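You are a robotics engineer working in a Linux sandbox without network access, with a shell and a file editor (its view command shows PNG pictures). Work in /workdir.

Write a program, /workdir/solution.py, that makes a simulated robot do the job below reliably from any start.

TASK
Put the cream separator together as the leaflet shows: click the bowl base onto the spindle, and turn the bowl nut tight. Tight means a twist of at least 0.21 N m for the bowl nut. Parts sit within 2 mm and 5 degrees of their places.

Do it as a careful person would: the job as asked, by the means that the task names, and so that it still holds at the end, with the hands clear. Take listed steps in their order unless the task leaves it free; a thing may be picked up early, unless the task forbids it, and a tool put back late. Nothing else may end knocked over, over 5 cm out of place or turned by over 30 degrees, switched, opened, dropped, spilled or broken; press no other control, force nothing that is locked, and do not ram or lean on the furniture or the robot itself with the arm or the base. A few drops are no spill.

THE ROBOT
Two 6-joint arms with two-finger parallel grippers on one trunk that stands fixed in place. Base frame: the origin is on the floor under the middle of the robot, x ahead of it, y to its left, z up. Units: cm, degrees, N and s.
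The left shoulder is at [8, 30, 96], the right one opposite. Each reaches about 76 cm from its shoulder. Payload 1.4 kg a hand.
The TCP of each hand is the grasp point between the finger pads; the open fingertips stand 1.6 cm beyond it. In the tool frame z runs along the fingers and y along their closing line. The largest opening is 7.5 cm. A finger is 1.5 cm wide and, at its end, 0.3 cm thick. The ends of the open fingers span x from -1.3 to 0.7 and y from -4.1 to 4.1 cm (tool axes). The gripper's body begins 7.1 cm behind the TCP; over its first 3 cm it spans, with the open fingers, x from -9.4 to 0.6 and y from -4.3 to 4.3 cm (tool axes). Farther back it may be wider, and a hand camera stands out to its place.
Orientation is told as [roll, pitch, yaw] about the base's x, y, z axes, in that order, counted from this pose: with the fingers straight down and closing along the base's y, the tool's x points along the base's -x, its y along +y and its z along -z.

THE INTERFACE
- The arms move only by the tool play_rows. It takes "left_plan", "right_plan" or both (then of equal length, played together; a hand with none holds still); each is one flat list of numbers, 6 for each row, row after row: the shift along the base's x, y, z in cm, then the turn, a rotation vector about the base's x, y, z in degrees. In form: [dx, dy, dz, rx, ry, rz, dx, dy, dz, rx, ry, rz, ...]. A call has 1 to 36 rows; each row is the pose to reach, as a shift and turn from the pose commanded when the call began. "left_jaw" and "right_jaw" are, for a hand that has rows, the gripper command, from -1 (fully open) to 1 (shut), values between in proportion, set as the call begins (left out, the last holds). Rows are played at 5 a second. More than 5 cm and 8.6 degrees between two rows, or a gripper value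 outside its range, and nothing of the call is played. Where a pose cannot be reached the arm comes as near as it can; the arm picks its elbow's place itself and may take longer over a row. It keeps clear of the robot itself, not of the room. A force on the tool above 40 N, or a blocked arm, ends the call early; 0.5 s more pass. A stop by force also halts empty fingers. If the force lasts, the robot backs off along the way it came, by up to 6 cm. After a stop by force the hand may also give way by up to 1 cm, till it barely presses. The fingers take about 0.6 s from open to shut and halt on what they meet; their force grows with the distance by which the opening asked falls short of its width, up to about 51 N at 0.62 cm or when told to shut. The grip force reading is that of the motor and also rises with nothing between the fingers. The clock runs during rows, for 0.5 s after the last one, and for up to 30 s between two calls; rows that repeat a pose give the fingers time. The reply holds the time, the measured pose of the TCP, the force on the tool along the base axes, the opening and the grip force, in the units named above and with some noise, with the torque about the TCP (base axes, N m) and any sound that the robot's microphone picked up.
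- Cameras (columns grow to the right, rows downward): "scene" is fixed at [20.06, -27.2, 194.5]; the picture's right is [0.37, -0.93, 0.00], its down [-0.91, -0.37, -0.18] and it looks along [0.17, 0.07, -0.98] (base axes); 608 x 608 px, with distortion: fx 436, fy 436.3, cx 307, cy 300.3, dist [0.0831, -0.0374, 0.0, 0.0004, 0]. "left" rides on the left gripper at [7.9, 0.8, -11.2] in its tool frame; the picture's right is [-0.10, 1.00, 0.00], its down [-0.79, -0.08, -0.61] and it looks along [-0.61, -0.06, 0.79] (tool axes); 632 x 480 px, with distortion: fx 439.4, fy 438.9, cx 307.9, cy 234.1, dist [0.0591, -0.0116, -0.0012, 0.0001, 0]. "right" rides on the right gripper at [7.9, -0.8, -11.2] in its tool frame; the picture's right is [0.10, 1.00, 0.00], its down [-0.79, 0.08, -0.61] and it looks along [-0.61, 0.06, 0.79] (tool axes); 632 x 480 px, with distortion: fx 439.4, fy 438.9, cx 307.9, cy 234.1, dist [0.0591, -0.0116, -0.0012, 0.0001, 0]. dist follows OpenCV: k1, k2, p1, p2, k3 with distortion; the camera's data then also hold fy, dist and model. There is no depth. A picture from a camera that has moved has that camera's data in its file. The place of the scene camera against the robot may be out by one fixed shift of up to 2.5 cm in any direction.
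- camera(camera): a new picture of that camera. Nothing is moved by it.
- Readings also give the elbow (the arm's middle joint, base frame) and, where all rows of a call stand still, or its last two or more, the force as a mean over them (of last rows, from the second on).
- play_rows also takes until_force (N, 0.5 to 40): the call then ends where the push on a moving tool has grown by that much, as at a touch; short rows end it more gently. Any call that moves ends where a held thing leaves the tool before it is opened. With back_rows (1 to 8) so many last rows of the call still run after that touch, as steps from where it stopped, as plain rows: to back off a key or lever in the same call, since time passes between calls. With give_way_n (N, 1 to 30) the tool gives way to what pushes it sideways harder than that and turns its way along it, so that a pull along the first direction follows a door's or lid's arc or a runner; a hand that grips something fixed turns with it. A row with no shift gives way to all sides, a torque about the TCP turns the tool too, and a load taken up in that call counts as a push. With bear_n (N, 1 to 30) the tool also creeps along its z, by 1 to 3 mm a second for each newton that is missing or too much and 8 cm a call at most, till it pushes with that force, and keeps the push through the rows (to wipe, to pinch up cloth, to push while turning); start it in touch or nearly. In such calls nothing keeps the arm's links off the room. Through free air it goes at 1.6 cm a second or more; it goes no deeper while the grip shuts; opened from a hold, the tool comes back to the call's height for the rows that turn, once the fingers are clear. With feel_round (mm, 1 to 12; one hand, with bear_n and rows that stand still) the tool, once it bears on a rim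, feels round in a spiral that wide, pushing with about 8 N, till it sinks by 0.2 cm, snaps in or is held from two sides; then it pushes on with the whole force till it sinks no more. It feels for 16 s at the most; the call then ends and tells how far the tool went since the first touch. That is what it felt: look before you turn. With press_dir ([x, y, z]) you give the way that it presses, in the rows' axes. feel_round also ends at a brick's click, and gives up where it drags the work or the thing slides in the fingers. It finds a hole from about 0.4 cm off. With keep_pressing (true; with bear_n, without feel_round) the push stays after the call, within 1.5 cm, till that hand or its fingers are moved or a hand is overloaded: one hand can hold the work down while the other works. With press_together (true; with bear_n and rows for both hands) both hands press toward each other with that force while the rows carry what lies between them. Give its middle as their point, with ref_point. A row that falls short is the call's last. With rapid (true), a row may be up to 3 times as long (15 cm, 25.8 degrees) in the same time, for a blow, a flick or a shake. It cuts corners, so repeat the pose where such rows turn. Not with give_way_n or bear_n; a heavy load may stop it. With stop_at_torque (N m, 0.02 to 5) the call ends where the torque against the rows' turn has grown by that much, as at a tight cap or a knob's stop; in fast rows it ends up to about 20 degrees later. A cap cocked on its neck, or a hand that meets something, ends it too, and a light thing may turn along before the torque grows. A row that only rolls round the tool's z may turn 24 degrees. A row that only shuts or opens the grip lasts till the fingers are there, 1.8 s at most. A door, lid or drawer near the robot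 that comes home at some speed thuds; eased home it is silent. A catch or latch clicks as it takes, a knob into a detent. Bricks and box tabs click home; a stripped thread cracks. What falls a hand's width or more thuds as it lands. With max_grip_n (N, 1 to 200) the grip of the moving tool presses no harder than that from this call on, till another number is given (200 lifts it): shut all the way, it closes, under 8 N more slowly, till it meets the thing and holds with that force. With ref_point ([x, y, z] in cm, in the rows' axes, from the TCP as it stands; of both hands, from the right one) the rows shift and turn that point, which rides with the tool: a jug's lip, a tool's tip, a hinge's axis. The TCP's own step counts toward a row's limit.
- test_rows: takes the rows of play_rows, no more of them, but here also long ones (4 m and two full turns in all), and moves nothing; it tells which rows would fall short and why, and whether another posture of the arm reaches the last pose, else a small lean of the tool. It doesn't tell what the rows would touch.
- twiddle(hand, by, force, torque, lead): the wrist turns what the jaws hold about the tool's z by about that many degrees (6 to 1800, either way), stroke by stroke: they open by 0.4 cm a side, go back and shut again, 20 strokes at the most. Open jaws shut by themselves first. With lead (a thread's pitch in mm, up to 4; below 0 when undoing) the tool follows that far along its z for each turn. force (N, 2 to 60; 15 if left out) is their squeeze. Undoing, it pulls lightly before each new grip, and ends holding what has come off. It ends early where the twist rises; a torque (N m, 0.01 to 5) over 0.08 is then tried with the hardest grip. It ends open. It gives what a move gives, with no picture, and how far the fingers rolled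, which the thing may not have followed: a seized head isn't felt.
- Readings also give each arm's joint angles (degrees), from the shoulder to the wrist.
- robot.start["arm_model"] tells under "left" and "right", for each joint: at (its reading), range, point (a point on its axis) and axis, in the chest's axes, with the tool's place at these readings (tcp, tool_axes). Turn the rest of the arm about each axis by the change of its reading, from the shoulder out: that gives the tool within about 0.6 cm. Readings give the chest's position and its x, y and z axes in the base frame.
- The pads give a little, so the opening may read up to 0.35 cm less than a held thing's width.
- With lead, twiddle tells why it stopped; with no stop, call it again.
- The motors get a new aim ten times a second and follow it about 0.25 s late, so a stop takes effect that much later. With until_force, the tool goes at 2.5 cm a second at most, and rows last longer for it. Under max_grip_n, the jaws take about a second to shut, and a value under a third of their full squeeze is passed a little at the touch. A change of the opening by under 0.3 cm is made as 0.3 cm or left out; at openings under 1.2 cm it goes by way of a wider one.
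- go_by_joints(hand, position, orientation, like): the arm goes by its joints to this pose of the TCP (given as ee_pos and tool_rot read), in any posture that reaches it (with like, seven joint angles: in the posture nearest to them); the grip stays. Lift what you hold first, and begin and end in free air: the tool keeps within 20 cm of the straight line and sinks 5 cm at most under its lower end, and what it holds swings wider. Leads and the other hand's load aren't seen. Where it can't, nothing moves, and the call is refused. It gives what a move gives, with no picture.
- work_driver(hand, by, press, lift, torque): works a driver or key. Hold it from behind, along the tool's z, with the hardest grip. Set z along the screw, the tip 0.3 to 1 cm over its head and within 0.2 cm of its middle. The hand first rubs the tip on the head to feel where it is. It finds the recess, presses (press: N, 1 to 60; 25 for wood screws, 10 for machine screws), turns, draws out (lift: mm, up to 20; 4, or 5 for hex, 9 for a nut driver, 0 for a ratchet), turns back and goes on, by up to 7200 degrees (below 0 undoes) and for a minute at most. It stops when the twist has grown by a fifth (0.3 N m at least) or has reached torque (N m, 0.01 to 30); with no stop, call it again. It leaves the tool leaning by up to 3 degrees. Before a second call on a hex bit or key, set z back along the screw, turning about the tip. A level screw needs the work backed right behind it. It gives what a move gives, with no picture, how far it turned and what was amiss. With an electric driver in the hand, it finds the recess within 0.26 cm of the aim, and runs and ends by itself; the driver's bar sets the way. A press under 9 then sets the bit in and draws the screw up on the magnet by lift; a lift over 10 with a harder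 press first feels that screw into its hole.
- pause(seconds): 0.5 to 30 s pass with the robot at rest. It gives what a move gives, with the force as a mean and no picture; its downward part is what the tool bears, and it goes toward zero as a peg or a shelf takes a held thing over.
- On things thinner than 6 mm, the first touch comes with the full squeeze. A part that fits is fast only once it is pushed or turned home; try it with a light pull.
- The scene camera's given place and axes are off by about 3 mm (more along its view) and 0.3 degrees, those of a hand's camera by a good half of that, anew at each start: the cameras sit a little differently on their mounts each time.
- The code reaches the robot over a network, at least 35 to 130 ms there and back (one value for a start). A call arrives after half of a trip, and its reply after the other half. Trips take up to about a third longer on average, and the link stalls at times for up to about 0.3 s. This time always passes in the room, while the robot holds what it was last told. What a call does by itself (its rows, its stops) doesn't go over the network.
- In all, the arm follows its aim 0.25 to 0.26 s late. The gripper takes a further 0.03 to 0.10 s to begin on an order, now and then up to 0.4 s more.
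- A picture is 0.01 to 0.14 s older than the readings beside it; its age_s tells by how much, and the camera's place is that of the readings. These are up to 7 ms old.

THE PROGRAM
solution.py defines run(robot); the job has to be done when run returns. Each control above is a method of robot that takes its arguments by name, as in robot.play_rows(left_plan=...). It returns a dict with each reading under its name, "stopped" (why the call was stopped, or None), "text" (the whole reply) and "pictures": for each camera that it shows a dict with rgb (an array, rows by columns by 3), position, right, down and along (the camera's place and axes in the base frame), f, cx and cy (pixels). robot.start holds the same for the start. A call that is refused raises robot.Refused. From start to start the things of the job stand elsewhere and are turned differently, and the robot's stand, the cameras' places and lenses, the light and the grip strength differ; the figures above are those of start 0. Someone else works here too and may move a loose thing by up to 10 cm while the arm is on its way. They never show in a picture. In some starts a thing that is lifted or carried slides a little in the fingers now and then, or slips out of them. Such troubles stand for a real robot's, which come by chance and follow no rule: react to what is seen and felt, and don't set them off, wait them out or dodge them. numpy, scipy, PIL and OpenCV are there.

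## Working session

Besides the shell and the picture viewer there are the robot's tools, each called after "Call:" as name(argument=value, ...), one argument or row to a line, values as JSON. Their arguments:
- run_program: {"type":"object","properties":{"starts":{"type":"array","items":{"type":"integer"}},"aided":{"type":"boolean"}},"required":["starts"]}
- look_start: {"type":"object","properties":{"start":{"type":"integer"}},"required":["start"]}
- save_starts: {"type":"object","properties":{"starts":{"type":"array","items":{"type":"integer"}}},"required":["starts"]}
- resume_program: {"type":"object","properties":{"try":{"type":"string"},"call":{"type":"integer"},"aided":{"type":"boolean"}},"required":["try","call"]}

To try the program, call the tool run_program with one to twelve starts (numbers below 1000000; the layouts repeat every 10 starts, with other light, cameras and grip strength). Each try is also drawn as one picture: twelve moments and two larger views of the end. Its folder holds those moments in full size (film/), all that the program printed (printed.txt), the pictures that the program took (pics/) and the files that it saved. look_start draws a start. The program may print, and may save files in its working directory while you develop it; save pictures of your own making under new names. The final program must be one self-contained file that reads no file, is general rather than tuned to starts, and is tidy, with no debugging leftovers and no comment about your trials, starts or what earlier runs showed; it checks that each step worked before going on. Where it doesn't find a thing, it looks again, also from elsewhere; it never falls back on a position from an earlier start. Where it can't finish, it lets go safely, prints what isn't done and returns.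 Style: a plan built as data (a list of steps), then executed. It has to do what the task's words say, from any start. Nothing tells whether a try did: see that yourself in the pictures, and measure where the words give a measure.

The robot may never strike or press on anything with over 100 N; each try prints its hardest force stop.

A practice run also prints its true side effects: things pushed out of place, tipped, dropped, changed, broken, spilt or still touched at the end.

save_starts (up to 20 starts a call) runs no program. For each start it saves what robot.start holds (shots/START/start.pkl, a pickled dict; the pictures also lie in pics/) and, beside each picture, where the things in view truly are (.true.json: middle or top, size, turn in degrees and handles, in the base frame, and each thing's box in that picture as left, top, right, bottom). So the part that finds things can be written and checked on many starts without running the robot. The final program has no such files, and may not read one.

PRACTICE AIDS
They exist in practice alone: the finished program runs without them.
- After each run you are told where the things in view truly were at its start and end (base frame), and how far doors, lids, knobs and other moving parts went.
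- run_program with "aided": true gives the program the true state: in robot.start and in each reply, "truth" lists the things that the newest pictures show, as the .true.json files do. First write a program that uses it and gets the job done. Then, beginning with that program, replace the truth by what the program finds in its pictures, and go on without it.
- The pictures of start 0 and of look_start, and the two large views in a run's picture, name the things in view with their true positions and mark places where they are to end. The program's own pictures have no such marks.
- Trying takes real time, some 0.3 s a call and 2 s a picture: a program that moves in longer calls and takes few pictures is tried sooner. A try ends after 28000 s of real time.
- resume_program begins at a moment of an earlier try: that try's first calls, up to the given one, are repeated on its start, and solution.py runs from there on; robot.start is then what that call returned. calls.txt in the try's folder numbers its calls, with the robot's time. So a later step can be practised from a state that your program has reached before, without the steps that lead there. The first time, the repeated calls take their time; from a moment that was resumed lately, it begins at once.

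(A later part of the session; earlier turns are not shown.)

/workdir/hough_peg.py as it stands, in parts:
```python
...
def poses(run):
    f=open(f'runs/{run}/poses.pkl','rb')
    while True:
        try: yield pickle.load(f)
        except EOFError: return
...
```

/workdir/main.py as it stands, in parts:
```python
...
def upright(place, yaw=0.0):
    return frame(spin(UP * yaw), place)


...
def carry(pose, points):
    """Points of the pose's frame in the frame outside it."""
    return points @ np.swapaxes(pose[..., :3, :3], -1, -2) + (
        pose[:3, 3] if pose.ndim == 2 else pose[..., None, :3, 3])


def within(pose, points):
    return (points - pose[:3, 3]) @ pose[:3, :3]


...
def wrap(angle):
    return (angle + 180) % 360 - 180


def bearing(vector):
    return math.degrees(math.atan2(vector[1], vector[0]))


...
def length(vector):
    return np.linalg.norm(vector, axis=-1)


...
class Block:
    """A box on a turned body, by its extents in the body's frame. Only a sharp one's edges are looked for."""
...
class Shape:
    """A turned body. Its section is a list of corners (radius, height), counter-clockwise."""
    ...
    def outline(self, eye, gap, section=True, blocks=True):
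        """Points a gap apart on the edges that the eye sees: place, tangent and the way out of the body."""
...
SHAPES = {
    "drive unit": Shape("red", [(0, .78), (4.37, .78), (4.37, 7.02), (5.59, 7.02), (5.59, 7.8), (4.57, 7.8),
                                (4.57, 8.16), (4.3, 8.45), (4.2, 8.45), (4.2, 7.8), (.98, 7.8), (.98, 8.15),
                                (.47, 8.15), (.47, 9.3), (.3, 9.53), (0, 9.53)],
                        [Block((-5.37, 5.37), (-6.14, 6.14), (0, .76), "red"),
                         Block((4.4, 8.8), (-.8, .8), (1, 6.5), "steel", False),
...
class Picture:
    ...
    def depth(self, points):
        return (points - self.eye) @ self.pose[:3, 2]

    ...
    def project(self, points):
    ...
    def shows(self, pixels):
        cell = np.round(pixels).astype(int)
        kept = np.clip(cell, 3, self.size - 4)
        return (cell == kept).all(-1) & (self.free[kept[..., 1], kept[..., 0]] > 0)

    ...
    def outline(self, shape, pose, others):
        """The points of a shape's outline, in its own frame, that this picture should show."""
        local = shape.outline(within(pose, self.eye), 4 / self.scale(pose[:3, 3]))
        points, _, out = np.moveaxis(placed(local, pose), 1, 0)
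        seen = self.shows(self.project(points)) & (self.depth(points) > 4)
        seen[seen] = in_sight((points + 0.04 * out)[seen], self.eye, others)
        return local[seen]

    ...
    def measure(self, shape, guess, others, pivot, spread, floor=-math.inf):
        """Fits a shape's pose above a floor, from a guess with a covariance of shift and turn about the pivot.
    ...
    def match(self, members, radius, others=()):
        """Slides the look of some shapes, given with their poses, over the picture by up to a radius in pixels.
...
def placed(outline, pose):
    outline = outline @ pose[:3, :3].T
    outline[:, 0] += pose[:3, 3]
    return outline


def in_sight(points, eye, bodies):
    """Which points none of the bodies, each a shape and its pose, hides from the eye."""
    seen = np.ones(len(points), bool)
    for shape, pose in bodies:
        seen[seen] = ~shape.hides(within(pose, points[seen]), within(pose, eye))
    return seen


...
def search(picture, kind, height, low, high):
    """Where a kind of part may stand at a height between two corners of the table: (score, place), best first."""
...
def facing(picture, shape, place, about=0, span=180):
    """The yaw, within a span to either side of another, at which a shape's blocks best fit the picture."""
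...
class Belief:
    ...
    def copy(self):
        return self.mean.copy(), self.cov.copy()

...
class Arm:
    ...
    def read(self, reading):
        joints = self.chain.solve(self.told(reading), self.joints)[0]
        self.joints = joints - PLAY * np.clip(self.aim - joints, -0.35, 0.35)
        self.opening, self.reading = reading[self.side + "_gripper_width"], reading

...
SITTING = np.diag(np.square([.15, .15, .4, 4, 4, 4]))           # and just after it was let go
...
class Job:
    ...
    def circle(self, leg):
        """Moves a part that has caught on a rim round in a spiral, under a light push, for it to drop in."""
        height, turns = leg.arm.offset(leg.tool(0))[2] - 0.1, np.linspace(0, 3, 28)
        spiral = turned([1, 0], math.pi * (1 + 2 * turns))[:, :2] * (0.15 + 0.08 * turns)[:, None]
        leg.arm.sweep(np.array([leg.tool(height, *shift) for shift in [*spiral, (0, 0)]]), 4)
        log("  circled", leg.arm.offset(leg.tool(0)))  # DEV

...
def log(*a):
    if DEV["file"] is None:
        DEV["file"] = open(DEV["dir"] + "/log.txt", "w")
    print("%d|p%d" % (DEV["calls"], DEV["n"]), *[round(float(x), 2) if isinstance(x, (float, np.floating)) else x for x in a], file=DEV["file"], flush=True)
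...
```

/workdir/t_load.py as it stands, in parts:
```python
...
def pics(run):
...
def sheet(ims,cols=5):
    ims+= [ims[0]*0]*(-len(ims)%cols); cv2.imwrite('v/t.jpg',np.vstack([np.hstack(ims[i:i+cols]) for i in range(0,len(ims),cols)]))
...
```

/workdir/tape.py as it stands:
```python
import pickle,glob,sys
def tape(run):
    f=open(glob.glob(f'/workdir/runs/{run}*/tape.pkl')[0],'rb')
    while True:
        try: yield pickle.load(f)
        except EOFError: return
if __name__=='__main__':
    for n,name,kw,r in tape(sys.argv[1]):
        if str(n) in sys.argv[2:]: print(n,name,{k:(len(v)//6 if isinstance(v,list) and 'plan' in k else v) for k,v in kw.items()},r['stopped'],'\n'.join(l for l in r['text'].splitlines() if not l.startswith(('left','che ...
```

```bash
cd /workdir; cat > yaws.py <<'E'
import sys,re,glob
for d in sorted(sum([glob.glob(f'runs/{a}*/log.txt') for a in sys.argv[1:]],[])):
    out={'skim':[], 'cream':[]}; last=''; sh=''
    for l in open(d):
        m=re.search(r'LEG (skim|cream) spout (\w+) (\d+) (\S+)',l)
        if m: out[m[1]].append('|%s%s/%s'%(m[2][0],m[3],m[4]))
        m=re.match(r'\S+\s+(aim|brink|lowered|left)\b(.*)',l)
        if m:
            last=m[1][:2]; k=re.search(r'\] ([\d.]+) \[',m[2]); sh='(%s)'%k[1][1:] if m[1]=='left' and k else ''
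            if m[1]=='left': pn=l.split()[0].split('|')[1]; sh+=pn
        m=re.search(r'TRUTH (skim|cream) est.*?yaw (\S+)/(\S+)',l)
        if m and last in('lo','le'):
            e=(float(m[2])-float(m[3])+180)%360-180; out[m[1]].append('%s%s %+.1f@%s'%(last,sh,e,m[3][:-2]))
    print(d[5:16],' '.join(out['skim']),'\n               ',' '.join(out['cream']))
E
python3 yaws.py 025 026
```

```text
025_start70 |r40/1 lo -0.4@120 le(.59)p127 +1.9@120 
                |r40/-1 lo +0.3@-120 le(.72)p134 +0.2@-120
025_start71 |r45/1 lo +0.0@60 |r40/-1 lo +2.0@118 le(.67)p138 +0.7@118 
                |r45/1 lo -1.2@-119 le(.7)p147 -3.4@-119
025_start72 |l45/-1 lo +1.3@59 |r35/1 lo -0.6@120 le(.61)p181 +1.1@120 
                |r45/1 lo +0.0@-120 lo +0.3@-120 le(.68)p193 -1.9@-120
025_start73  
                
025_start74  
                
025_start75 |r45/-1 lo +1.0@119 le(.68)p130 +0.3@119 
                |r40/-1 lo -0.1@-90 |r40/-1 lo +0.3@-121 le(.76)p147 -2.0@-121
025_start76 |l45/-1 lo +0.2@90 |r35/-1 lo -1.0@121 le(.71)p155 +0.0@122 
                |r45/-1 lo -1.8@-117 le(.81)p164 +0.1@-117 |r40/-1 lo +0.3@-121 le(.74)p172 -0.9@-121
025_start77 |r45/1 lo +1.0@60 |r40/-1 lo -0.4@121 lo -0.2@120 lo -0.7@121 le(.66)p156 +0.9@121 
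                |r45/1 lo +0.8@-121 le(.68)p165 -0.9@-121
025_start78 |r50/1 lo +1.0@119 le(.72)p149 -0.4@119 
                |r50/1 lo -1.1@-119 lo -1.5@-119 le(.71)p156 -1.1@-119
025_start79 |r45/1 lo +2.4@58 |r40/1 lo +1.1@118 le(.65)p164 +0.5@118 
                |r45/-1 lo -1.0@-118 le(.75)p174 -0.9@-118
026_start80 |r40/1 |r35/-1 lo -0.4@120 le(.7)p141 +1.3@120 
                |r40/-1 lo -0.9@-119 le(.8)p149 +0.5@-119
026_start81 |r45/1 lo +0.5@60 |r40/1 lo +0.9@119 le(.67)p134 +0.1@119 
                |r45/1 lo -0.2@-120 le(.67)p142 -1.6@-120
026_start82 |l45/-1 lo +0.6@59 |r40/1 lo -0.6@120 le(.64)p162 +0.0@120 
                |r45/1 lo -0.9@-119 le(.72)p170 -1.4@-119
026_start83 |r50/1 lo +4.1@116 le(.68)p146 +2.7@116 
                |r40/1 lo +0.9@-121 le(.75)p156 +1.9@-121
026_start84 |l45/1 lo -1.7@90 |r35/-1 lo -1.9@122 le(.62)p146 +0.0@122 
                |r45/1 lo -0.9@-119 le(.63)p157 -3.6@-119
026_start85 |r45/-1 lo +2.0@118 le(.66)p126 +3.0@118 
                |r40/-1 lo +1.7@-90 |r40/-1 lo +1.0@-121 le(.83)p142 +1.0@-121
026_start86  
                
026_start87 |r45/1 lo +0.2@60 |r40/-1 lo -0.2@120 le(.65)p171 -0.3@120 
                |r45/1 lo -1.2@-119 le(.7)p179 -0.5@-120
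026_start88 |r50/1 lo +1.8@118 le(.64)p136 +1.0@118 
                |r50/1 lo -0.7@-120 le(.65)p143 +1.5@-120
026_start89 |r45/1 lo -1.0@58 |r40/-1 lo -0.2@120 le(.64)p152 -3.4@120 |r40/-1 lo -3.6@124 le(.61)p159 -2.0@124 
                
```

```bash
cd /workdir; cat > t_yaw.py <<'E'
from t_load import *
ims=[]
for run,nums in [a.split(':') for a in sys.argv[1:]]:
    nums=eval('['+nums+']')
    for num,pic,things,tool,opening,load,hold,job in pics(run):
        if num in nums:
            k,p=max([(k,p) for k,p,f in things if 'spout' in k]+([(load,tool@hold)] if load else []),key=lambda t:t[1][2,3])
            im=cv2.resize(np.ascontiguousarray(pic.rgb[...,::-1]),None,fx=3,fy=3,interpolation=cv2.INTER_CUBIC)
            for x,y in pic.project(placed(pic.outline(SHAPES[k],p,[]),p)[:,0])*3+1: cv2.circle(im,(int(x*8),int(y*8)),10,(255,0,255),-1,cv2.LINE_AA,3)
            c=np.clip(pic.project(carry(p,np.array([7,0,1.])))*3,[330,250],[1560,1190]).astype(int); im=im[c[1]-250:c[1]+250,c[0]-330:c[0]+330].copy()
            cv2.putText(im,'%s %d yaw %.1f'%(run[-2:],num,bearing(p[:,0])-[bearing(q[:,0]) for kk,q,f in things if kk=='drive unit'][0]),(3,20),0,.7,(0,255,255),2); ims.append(cv2.resize(im,None,fx=.7,fy=.7,interpolation=cv2.INTER_AREA))
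sheet(ims,3)
E
python3 t_yaw.py 026_start89:152,159 026_start84:157 025_start71:147 026_start85:126 026_start83:146
```

```text
(no output)
```

View /workdir/v/t.jpg

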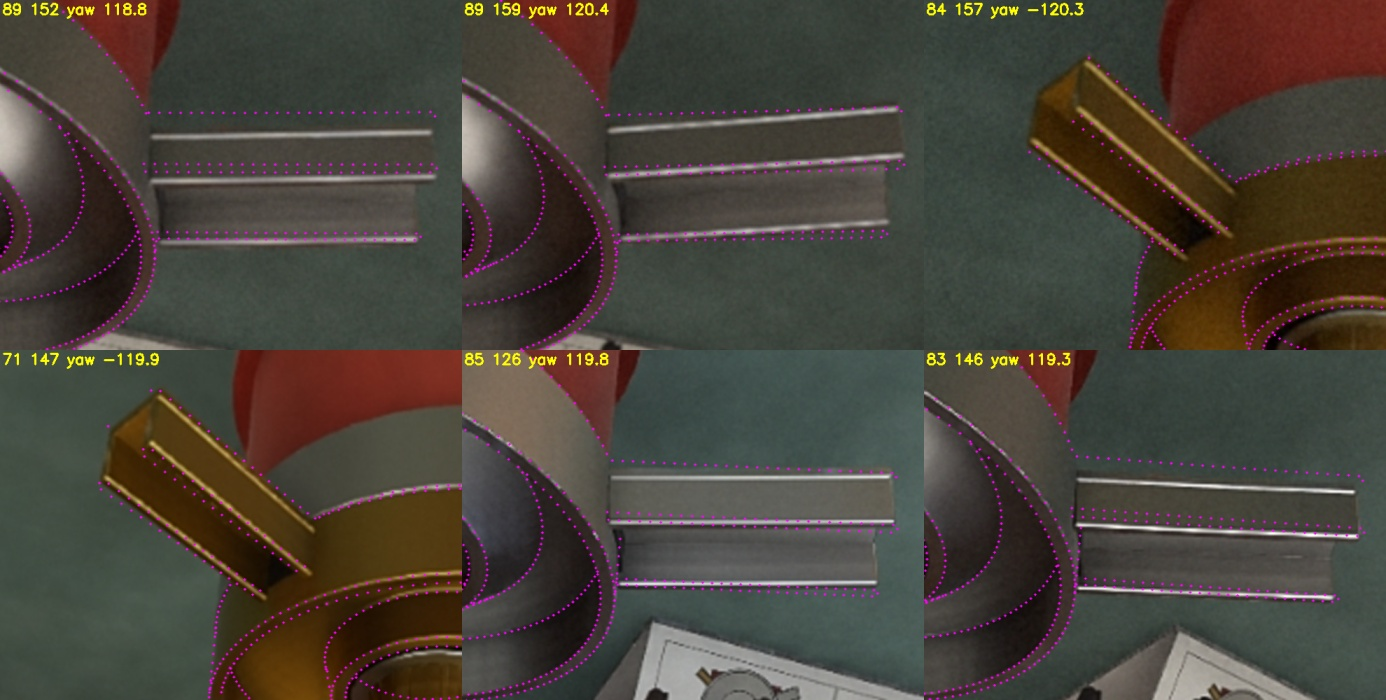

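```bash
cd /workdir; cat > t_chan.py <<'E'
from t_load import *
import t_load
ys=np.arange(-1.6,1.61,.02); zs=np.arange(2.2,.1,-.02)
data={'skim spout':[], 'cream spout':[]}
for d in sorted(glob.glob('runs/026*')+glob.glob('runs/025_start7[0125]')):
    run=d[5:]; T={}; truth={}; pn=0
    calls={}
    for n,name,kw,r in tape(run):
        if r.get('truth'): T.update({t['name']:t for t in r['truth']})
        if name=='camera': calls[n]={k:T.get(k) for k in data}
    P=[]; f=open(d+'/poses.pkl','rb')
    while True:
        try: P.append(pickle.load(f))
        except EOFError: break
    n_of={p[1]:p[0] for p in P}
    for num,pic,things,tool,opening,load,hold,job in pics(run):
        dy=[bearing(q[:,0]) for kk,q,f in things if kk=='drive unit'][0]
        for k,p,f in things:
            t=calls[n_of[num]].get(k) if k in data else None
            if t is None or num<11 or t['tilt']>1: continue
            pose=upright(p[:3,3],t['yaw']+dy); xs=np.linspace(6.2,9.3,12)
            mid=carry(pose,np.c_[xs,0*xs,0*xs+1.75])
            if length(mid[6]-pic.eye)>32 or not pic.shows(pic.project(mid)).all() or (pic.depth(mid)<5).any(): continue
            if not in_sight(mid,pic.eye,[(SHAPES[a],b) for a,b,_ in things if a!=k]+[(Shape('steel',SHAPES[k].corners),p)]+([(SHAPES[load],tool@hold)] if load else [])).all(): continue
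            g=8*np.sqrt(cv2.GaussianBlur(pic.rgb.astype(np.float32).mean(2),(0,0),.5)+6)
            G=np.stack(np.broadcast_arrays(xs[:,None,None],ys[None,None,:],zs[None,:,None]),-1)
            px=pic.project(carry(pose,G.reshape(-1,3))).astype(np.float32).reshape(len(xs),-1,2)
            def samp(im): return cv2.remap(im,px,None,cv2.INTER_LINEAR).mean(0).reshape(len(zs),len(ys))
            ridge=samp(g-cv2.GaussianBlur(g,(0,0),2)); gx=samp(cv2.Sobel(g,cv2.CV_32F,1,0,scale=1/8)); gy=samp(cv2.Sobel(g,cv2.CV_32F,0,1,scale=1/8))
            e=within(pose,pic.eye)
            data[k].append((ridge,np.hypot(gx,gy),e))
pickle.dump(data,open('chan.pkl','wb'))
E
time python3 t_chan.py; cat > t_chan2.py <<'E'
import pickle,numpy as np,cv2
data=pickle.load(open('chan.pkl','rb')); rows=[]
ys=np.arange(-1.6,1.61,.02); zs=np.arange(2.2,.1,-.02)
for k,D in data.items():
    ang=np.array([np.degrees(np.arctan2(e[1],e[2]-1.2)) for _,_,e in D]); print(k,len(D),np.histogram(ang,np.arange(-90,91,15))[0])
    b=np.clip((ang+90)//15,0,11).astype(int); w=1/(np.bincount(b)[b]+3)
    row=[]
    for i in (0,1):
        m=sum(np.tanh(d[i]/8)*x for d,x in zip(D,w))/w.sum(); m=(m-m.min())/np.ptp(m)
        im=cv2.applyColorMap(cv2.resize((m*255).astype(np.uint8),None,fx=4,fy=4),cv2.COLORMAP_INFERNO)
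        for y in np.arange(-1.5,1.6,.5): x=int((y+1.6)/.02*4+2); cv2.line(im,(x,0),(x,10),(255,255,255)); cv2.putText(im,'%.1f'%y,(x-12,24),0,.4,(255,255,255))
        for z in np.arange(.25,2.1,.25): x=int((2.2-z)/.02*4+2); cv2.line(im,(0,x),(10,x),(255,255,255)); cv2.putText(im,'%.2f'%z,(12,x+4),0,.4,(255,255,255))
        row.append(im)
        if i==0:
            mx=(m==cv2.dilate(m,np.ones((11,11))))&(m>.6); print([(round(ys[a],2),round(zs[b_],2),round(m[b_,a],2)) for b_,a in zip(*np.nonzero(mx))])
    rows.append(np.hstack(row))
cv2.imwrite('v/t.jpg',np.vstack(rows))
E
python3 t_chan2.py
```

```text
Traceback (most recent call last):
  File "/workdir/t_chan.py", line 17, in <module>
    dy=[bearing(q[:,0]) for kk,q,f in things if kk=='drive unit'][0]
       ~~~~~~~~~~~~~~~~~~~~~~~~~~~~~~~~~~~~~~~~~~~~~~~~~~~~~~~~~~^^^
IndexError: list index out of range

real	0m22.567s
user	0m25.331s
sys	0m3.448s
Traceback (most recent call last):
  File "/workdir/t_chan2.py", line 2, in <module>
    data=pickle.load(open('chan.pkl','rb')); rows=[]
                     ~~~~^^^^^^^^^^^^^^^^^
FileNotFoundError: [Errno 2] No such file or directory: 'chan.pkl'
```

View /workdir/v/t.jpg

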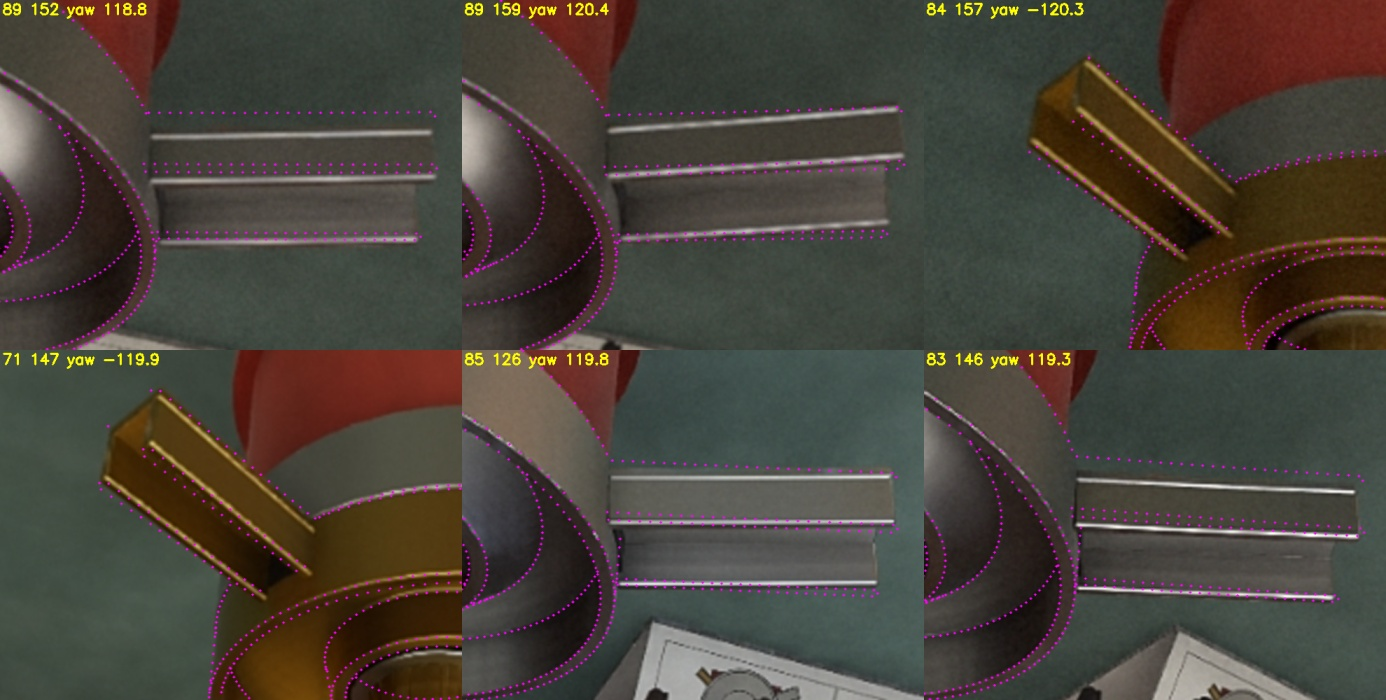

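```bash
cd /workdir; sed -i "s/        dy=\[bearing(q\[:,0\]) for kk,q,f in things if kk=='drive unit'\]\[0\]/        dy=([bearing(q[:,0]) for kk,q,f in things if kk=='drive unit']+[0])[0]/" t_chan.py; time python3 t_chan.py; python3 t_chan2.py; grep -l "FIND drive" runs/02[56]*/log.txt
```

```text
skim spout 82 [ 0  0  0  0  0  0  0  0  2 69  8  0]
[(np.float64(-0.26), np.float64(2.1), np.float64(0.62)), (np.float64(-0.76), np.float64(1.82), np.float64(1.0)), (np.float64(1.14), np.float64(1.8), np.float64(0.91)), (np.float64(0.86), np.float64(1.68), np.float64(0.85)), (np.float64(0.88), np.float64(1.32), np.float64(0.62)), (np.float64(-1.36), np.float64(1.0), np.float64(0.63)), (np.float64(0.64), np.float64(0.94), np.float64(0.62)), (np.float64(1.3), np.float64(0.9), np.float64(0.86)), (np.float64(1.12), np.float64(0.68), np.float64(0.86)), (np.float64(-1.6), np.float64(0.66), np.float64(0.76)), (np.float64(-1.06), np.float64(0.66), np.float64(0.69)), (np.float64(-0.38), np.float64(0.66), np.float64(0.67)), (np.float64(-0.62), np.float64(0.64), np.float64(0.64)), (np.float64(-0.1), np.float64(0.64), np.float64(0.6)), (np.float64(0.12), np.float64(0.64), np.float64(0.61)), (np.float64(0.44), np.float64(0.64), np.float64(0.74)), (np.float64(0.9), np.float64(0.64), np.float64(0.86)), (np.float64(0.54), np.float64(0.36), np.float64(0.72)), (np.float64(0.12), np.float64(0.14), np.float64(0.81))]
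cream spout 27 [ 0 12  3 12  0  0  0  0  0  0  0  0]
[(np.float64(0.5), np.float64(2.2), np.float64(0.63)), (np.float64(-1.48), np.float64(2.16), np.float64(0.76)), (np.float64(-1.0), np.float64(2.16), np.float64(0.72)), (np.float64(-0.28), np.float64(2.14), np.float64(0.79)), (np.float64(0.44), np.float64(2.0), np.float64(0.87)), (np.float64(-1.5), np.float64(1.94), np.float64(0.68)), (np.float64(-0.96), np.float64(1.9), np.float64(0.95)), (np.float64(0.24), np.float64(1.9), np.float64(0.88)), (np.float64(1.04), np.float64(1.84), np.float64(0.67)), (np.float64(0.86), np.float64(1.7), np.float64(1.0)), (np.float64(-1.3), np.float64(1.68), np.float64(0.7)), (np.float64(-0.38), np.float64(1.68), np.float64(0.79)), (np.float64(-0.64), np.float64(1.66), np.float64(0.86)), (np.float64(1.5), np.float64(1.52), np.float64(0.77)), (np.float64(-1.46), np.float64(1.48), np.float64(0.82)), (np.float64(-0.1), np.float64(1.48), np.float64(0.85)), (np.float64(0.9), np.float64(1.28), np.float64(0.77)), (np.float64(-1.6), np.float64(1.22), np.float64(0.79)), (np.float64(0.34), np.float64(1.22), np.float64(0.89)), (np.float64(1.6), np.float64(1.22), np.float64(0.91)), (np.float64(-0.96), np.float64(1.1), np.float64(0.75)), (np.float64(1.44), np.float64(1.08), np.float64(0.76)), (np.float64(0.16), np.float64(1.06), np.float64(0.66)), (np.float64(-1.18), np.float64(1.02), np.float64(0.69)), (np.float64(-0.92), np.float64(0.78), np.float64(0.88)), (np.float64(0.02), np.float64(0.78), np.float64(0.87)), (np.float64(1.44), np.float64(0.7), np.float64(0.88)), (np.float64(-0.66), np.float64(0.66), np.float64(0.91)), (np.float64(-1.48), np.float64(0.6), np.float64(0.61)), (np.float64(0.66), np.float64(0.48), np.float64(0.64)), (np.float64(1.28), np.float64(0.48), np.float64(0.77)), (np.float64(-0.1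), np.float64(0.4), np.float64(0.9)), (np.float64(0.36), np.float64(0.36), np.float64(0.96)), (np.float64(-1.46), np.float64(0.32), np.float64(0.62)), (np.float64(-1.2), np.float64(0.24), np.float64(0.63)), (np.float64(0.7), np.float64(0.22), np.float64(0.64)), (np.float64(-0.9), np.float64(0.2), np.float64(0.65)), (np.float64(0.96), np.float64(0.12), np.float64(0.83))]
runs/026_start89/log.txt
real	0m23.353s
user	0m27.438s
sys	0m2.624s
```

View /workdir/v/t.jpg

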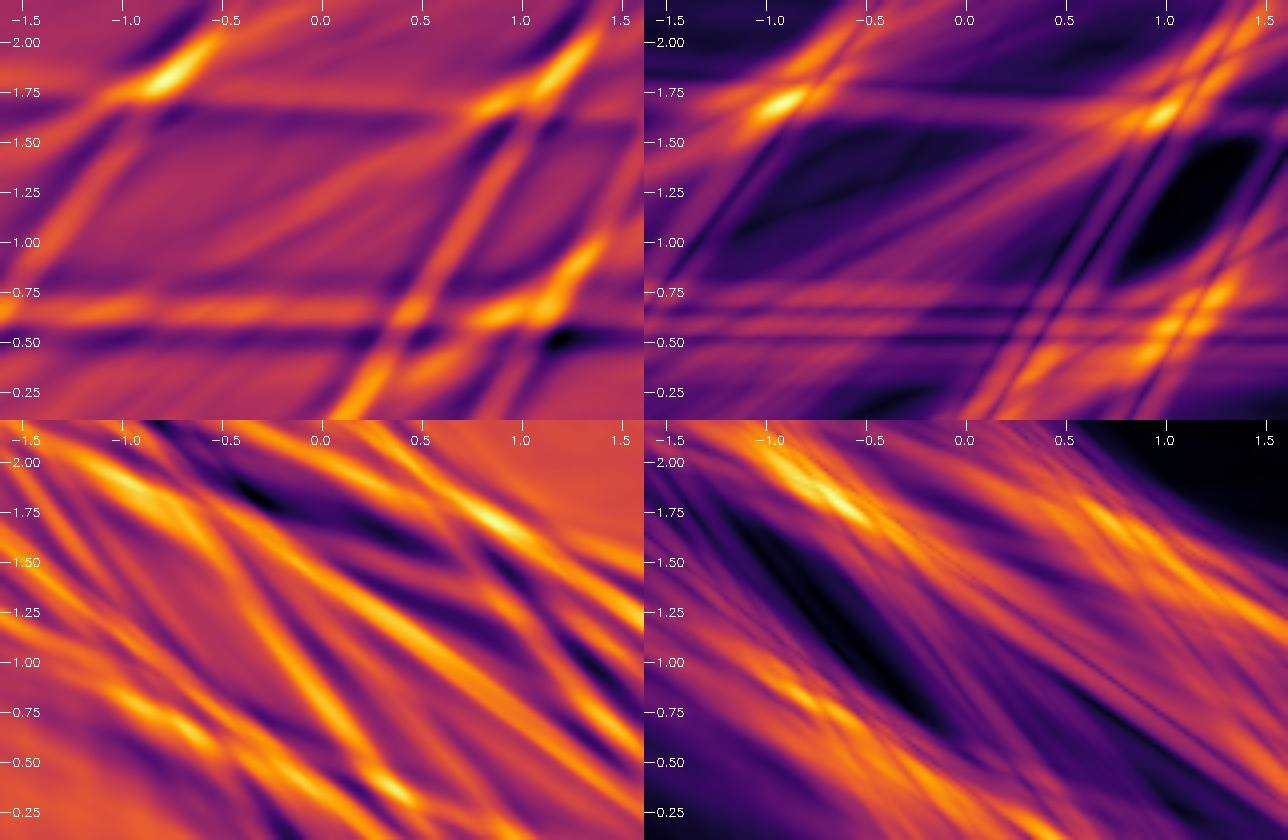

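```bash
cd /workdir; cat > t_chan3.py <<'E'
from t_load import *
import os
S=[]
for d in sorted(glob.glob('runs/026*')+glob.glob('runs/025_start7[01256789]')):
    run=d[5:]; T={}; calls={}
    for n,name,kw,r in tape(run):
        if r.get('truth'): T.update({t['name']:t for t in r['truth']})
        if name=='camera': calls[n]={k:T.get(k) for k in ('skim spout','cream spout')}
    L=open(d+'/log.txt').read().splitlines(); want={}
    for a,b in zip(L,L[1:]):
        m=re.search(r'^(\d+)\|p(\d+)\s+TRUTH (skim|cream) est',b)
        if m and ' left [' in a: want[int(m[2])]=(m[3]+' spout',int(m[1]))
    for num,pic,things,tool,opening,load,hold,job in pics(run):
        if num in want:
            k,n=want[num]; dy=[bearing(q[:,0]) for kk,q,f in things if kk=='drive unit'][0]; p=[p for a,p,f in things if a==k][0]
            S.append((run[-2:],k,pic,upright(p[:3,3],calls[n][k]['yaw']+dy),[(SHAPES[a],b) for a,b,_ in things if a!=k]))
def chan(end,half,wall,low,top,colour):
    return [Block((5.3, end), s, (low, top), colour) for s in ((-half, wall - half), (half - wall, half))]+[Block((5.3, end), (-half, half), (low+.01, low+wall), colour, False)]
for k,end,cands in (('skim spout',10.9,[(1.15,.22,.47,1.68),(1.05,.14,.6,1.72),(1.03,.1,.6,1.72),(1.05,.1,.58,1.72),(1.05,.14,.55,1.72),(1.08,.16,.6,1.72),(1.0,.1,.6,1.7)]),('cream spout',9.6,[(.72,.22,.47,1.75),(.74,.14,.6,1.72),(.72,.1,.6,1.72),(.78,.14,.6,1.72),(.8,.14,.6,1.75),(.76,.1,.6,1.75),(.7,.14,.6,1.72)])):
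  for c in cands:
    sh=Shape(SHAPES[k].colour,SHAPES[k].corners,chan(end,*c,SHAPES[k].colour)); E=[]; Q=[]
    for run,kk,pic,pose,others in S:
        if kk!=k: continue
        y0=bearing(pose[:,0])
        for off in (0,1):
            yaw=facing(pic,sh,pose[:3,3],y0+off,30)
            p,s=pic.measure(sh,upright(pose[:3,3],yaw),others,pose[:3,3],SITTING)
            E.append(wrap(bearing(p[:,0])-y0)); Q.append(s)
    print(k,c,'n',len(E),'mean %.2f sd %.2f max %.1f share %.2f'%(np.mean(E),np.std(E),np.abs(E).max(),np.mean(Q)),flush=True)
E
time python3 t_chan3.py; grep -B3 -A8 "FIND drive" runs/026_start89/log.txt | cut -c1-200
```

```text
skim spout (1.15, 0.22, 0.47, 1.68) n 36 mean 0.26 sd 1.44 max 3.2 share 0.66
skim spout (1.05, 0.14, 0.6, 1.72) n 36 mean 0.46 sd 1.48 max 3.1 share 0.70
skim spout (1.03, 0.1, 0.6, 1.72) n 36 mean 0.44 sd 1.43 max 3.1 share 0.71
skim spout (1.05, 0.1, 0.58, 1.72) n 36 mean 0.43 sd 1.49 max 3.2 share 0.70
skim spout (1.05, 0.14, 0.55, 1.72) n 36 mean 0.43 sd 1.46 max 3.1 share 0.69
skim spout (1.08, 0.16, 0.6, 1.72) n 36 mean 0.45 sd 1.50 max 3.2 share 0.69
skim spout (1.0, 0.1, 0.6, 1.7) n 36 mean 0.36 sd 1.42 max 3.1 share 0.71
cream spout (0.72, 0.22, 0.47, 1.75) n 34 mean -0.81 sd 1.22 max 3.6 share 0.72
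cream spout (0.74, 0.14, 0.6, 1.72) n 34 mean -0.57 sd 1.11 max 2.7 share 0.74
cream spout (0.72, 0.1, 0.6, 1.72) n 34 mean -0.59 sd 1.10 max 2.7 share 0.74
cream spout (0.78, 0.14, 0.6, 1.72) n 34 mean -0.79 sd 1.30 max 3.6 share 0.73
cream spout (0.8, 0.14, 0.6, 1.75) n 34 mean -1.16 sd 1.17 max 2.9 share 0.72
cream spout (0.76, 0.1, 0.6, 1.75) n 34 mean -0.89 sd 1.21 max 3.0 share 0.73
cream spout (0.7, 0.14, 0.6, 1.72) n 34 mean -0.67 sd 1.22 max 3.1 share 0.74
24|p11 skim spout [64.65  0.82 74.01] 41.15 True
24|p11 float chamber [ 62.3  -42.44  74.  ] 0.0 True
24|p11 drive unit [ 57.93 -12.93  73.98] -0.76 False
24|p11 FIND drive unit [ 57.93 -12.93  73.98] True
24|p11   route 1 -11.02
26|p12   look right jump [ 0.07 -0.11 -0.01 -0.09  0.16 -0.08] guar90 dist67 top76 crea77 tank82 skim66
26|p12   spot drive unit [ 57.9  -12.94  73.98] [ 57.97 -13.31  74.  ] 0.67
27|p13   look right jump [0.01 0.01 0.01 0.   0.01 0.02] guar89 dist66 top80 crea72 tank86 skim74 unit65
27|p13    state 27
27|p13   plan bowl base [ 43.51 -28.14  74.  ] 6 4 direct 0.5 [np.float64(0.5)]
27|p13 LEG bowl base right 30 0 swing -2.84 -4.34 to [ 57.98 -13.31  82.24] elbow 124.57 57.99
28|p13   route 1 -11.02
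real	2m41.739s
user	2m33.700s
sys	0m7.121s
```

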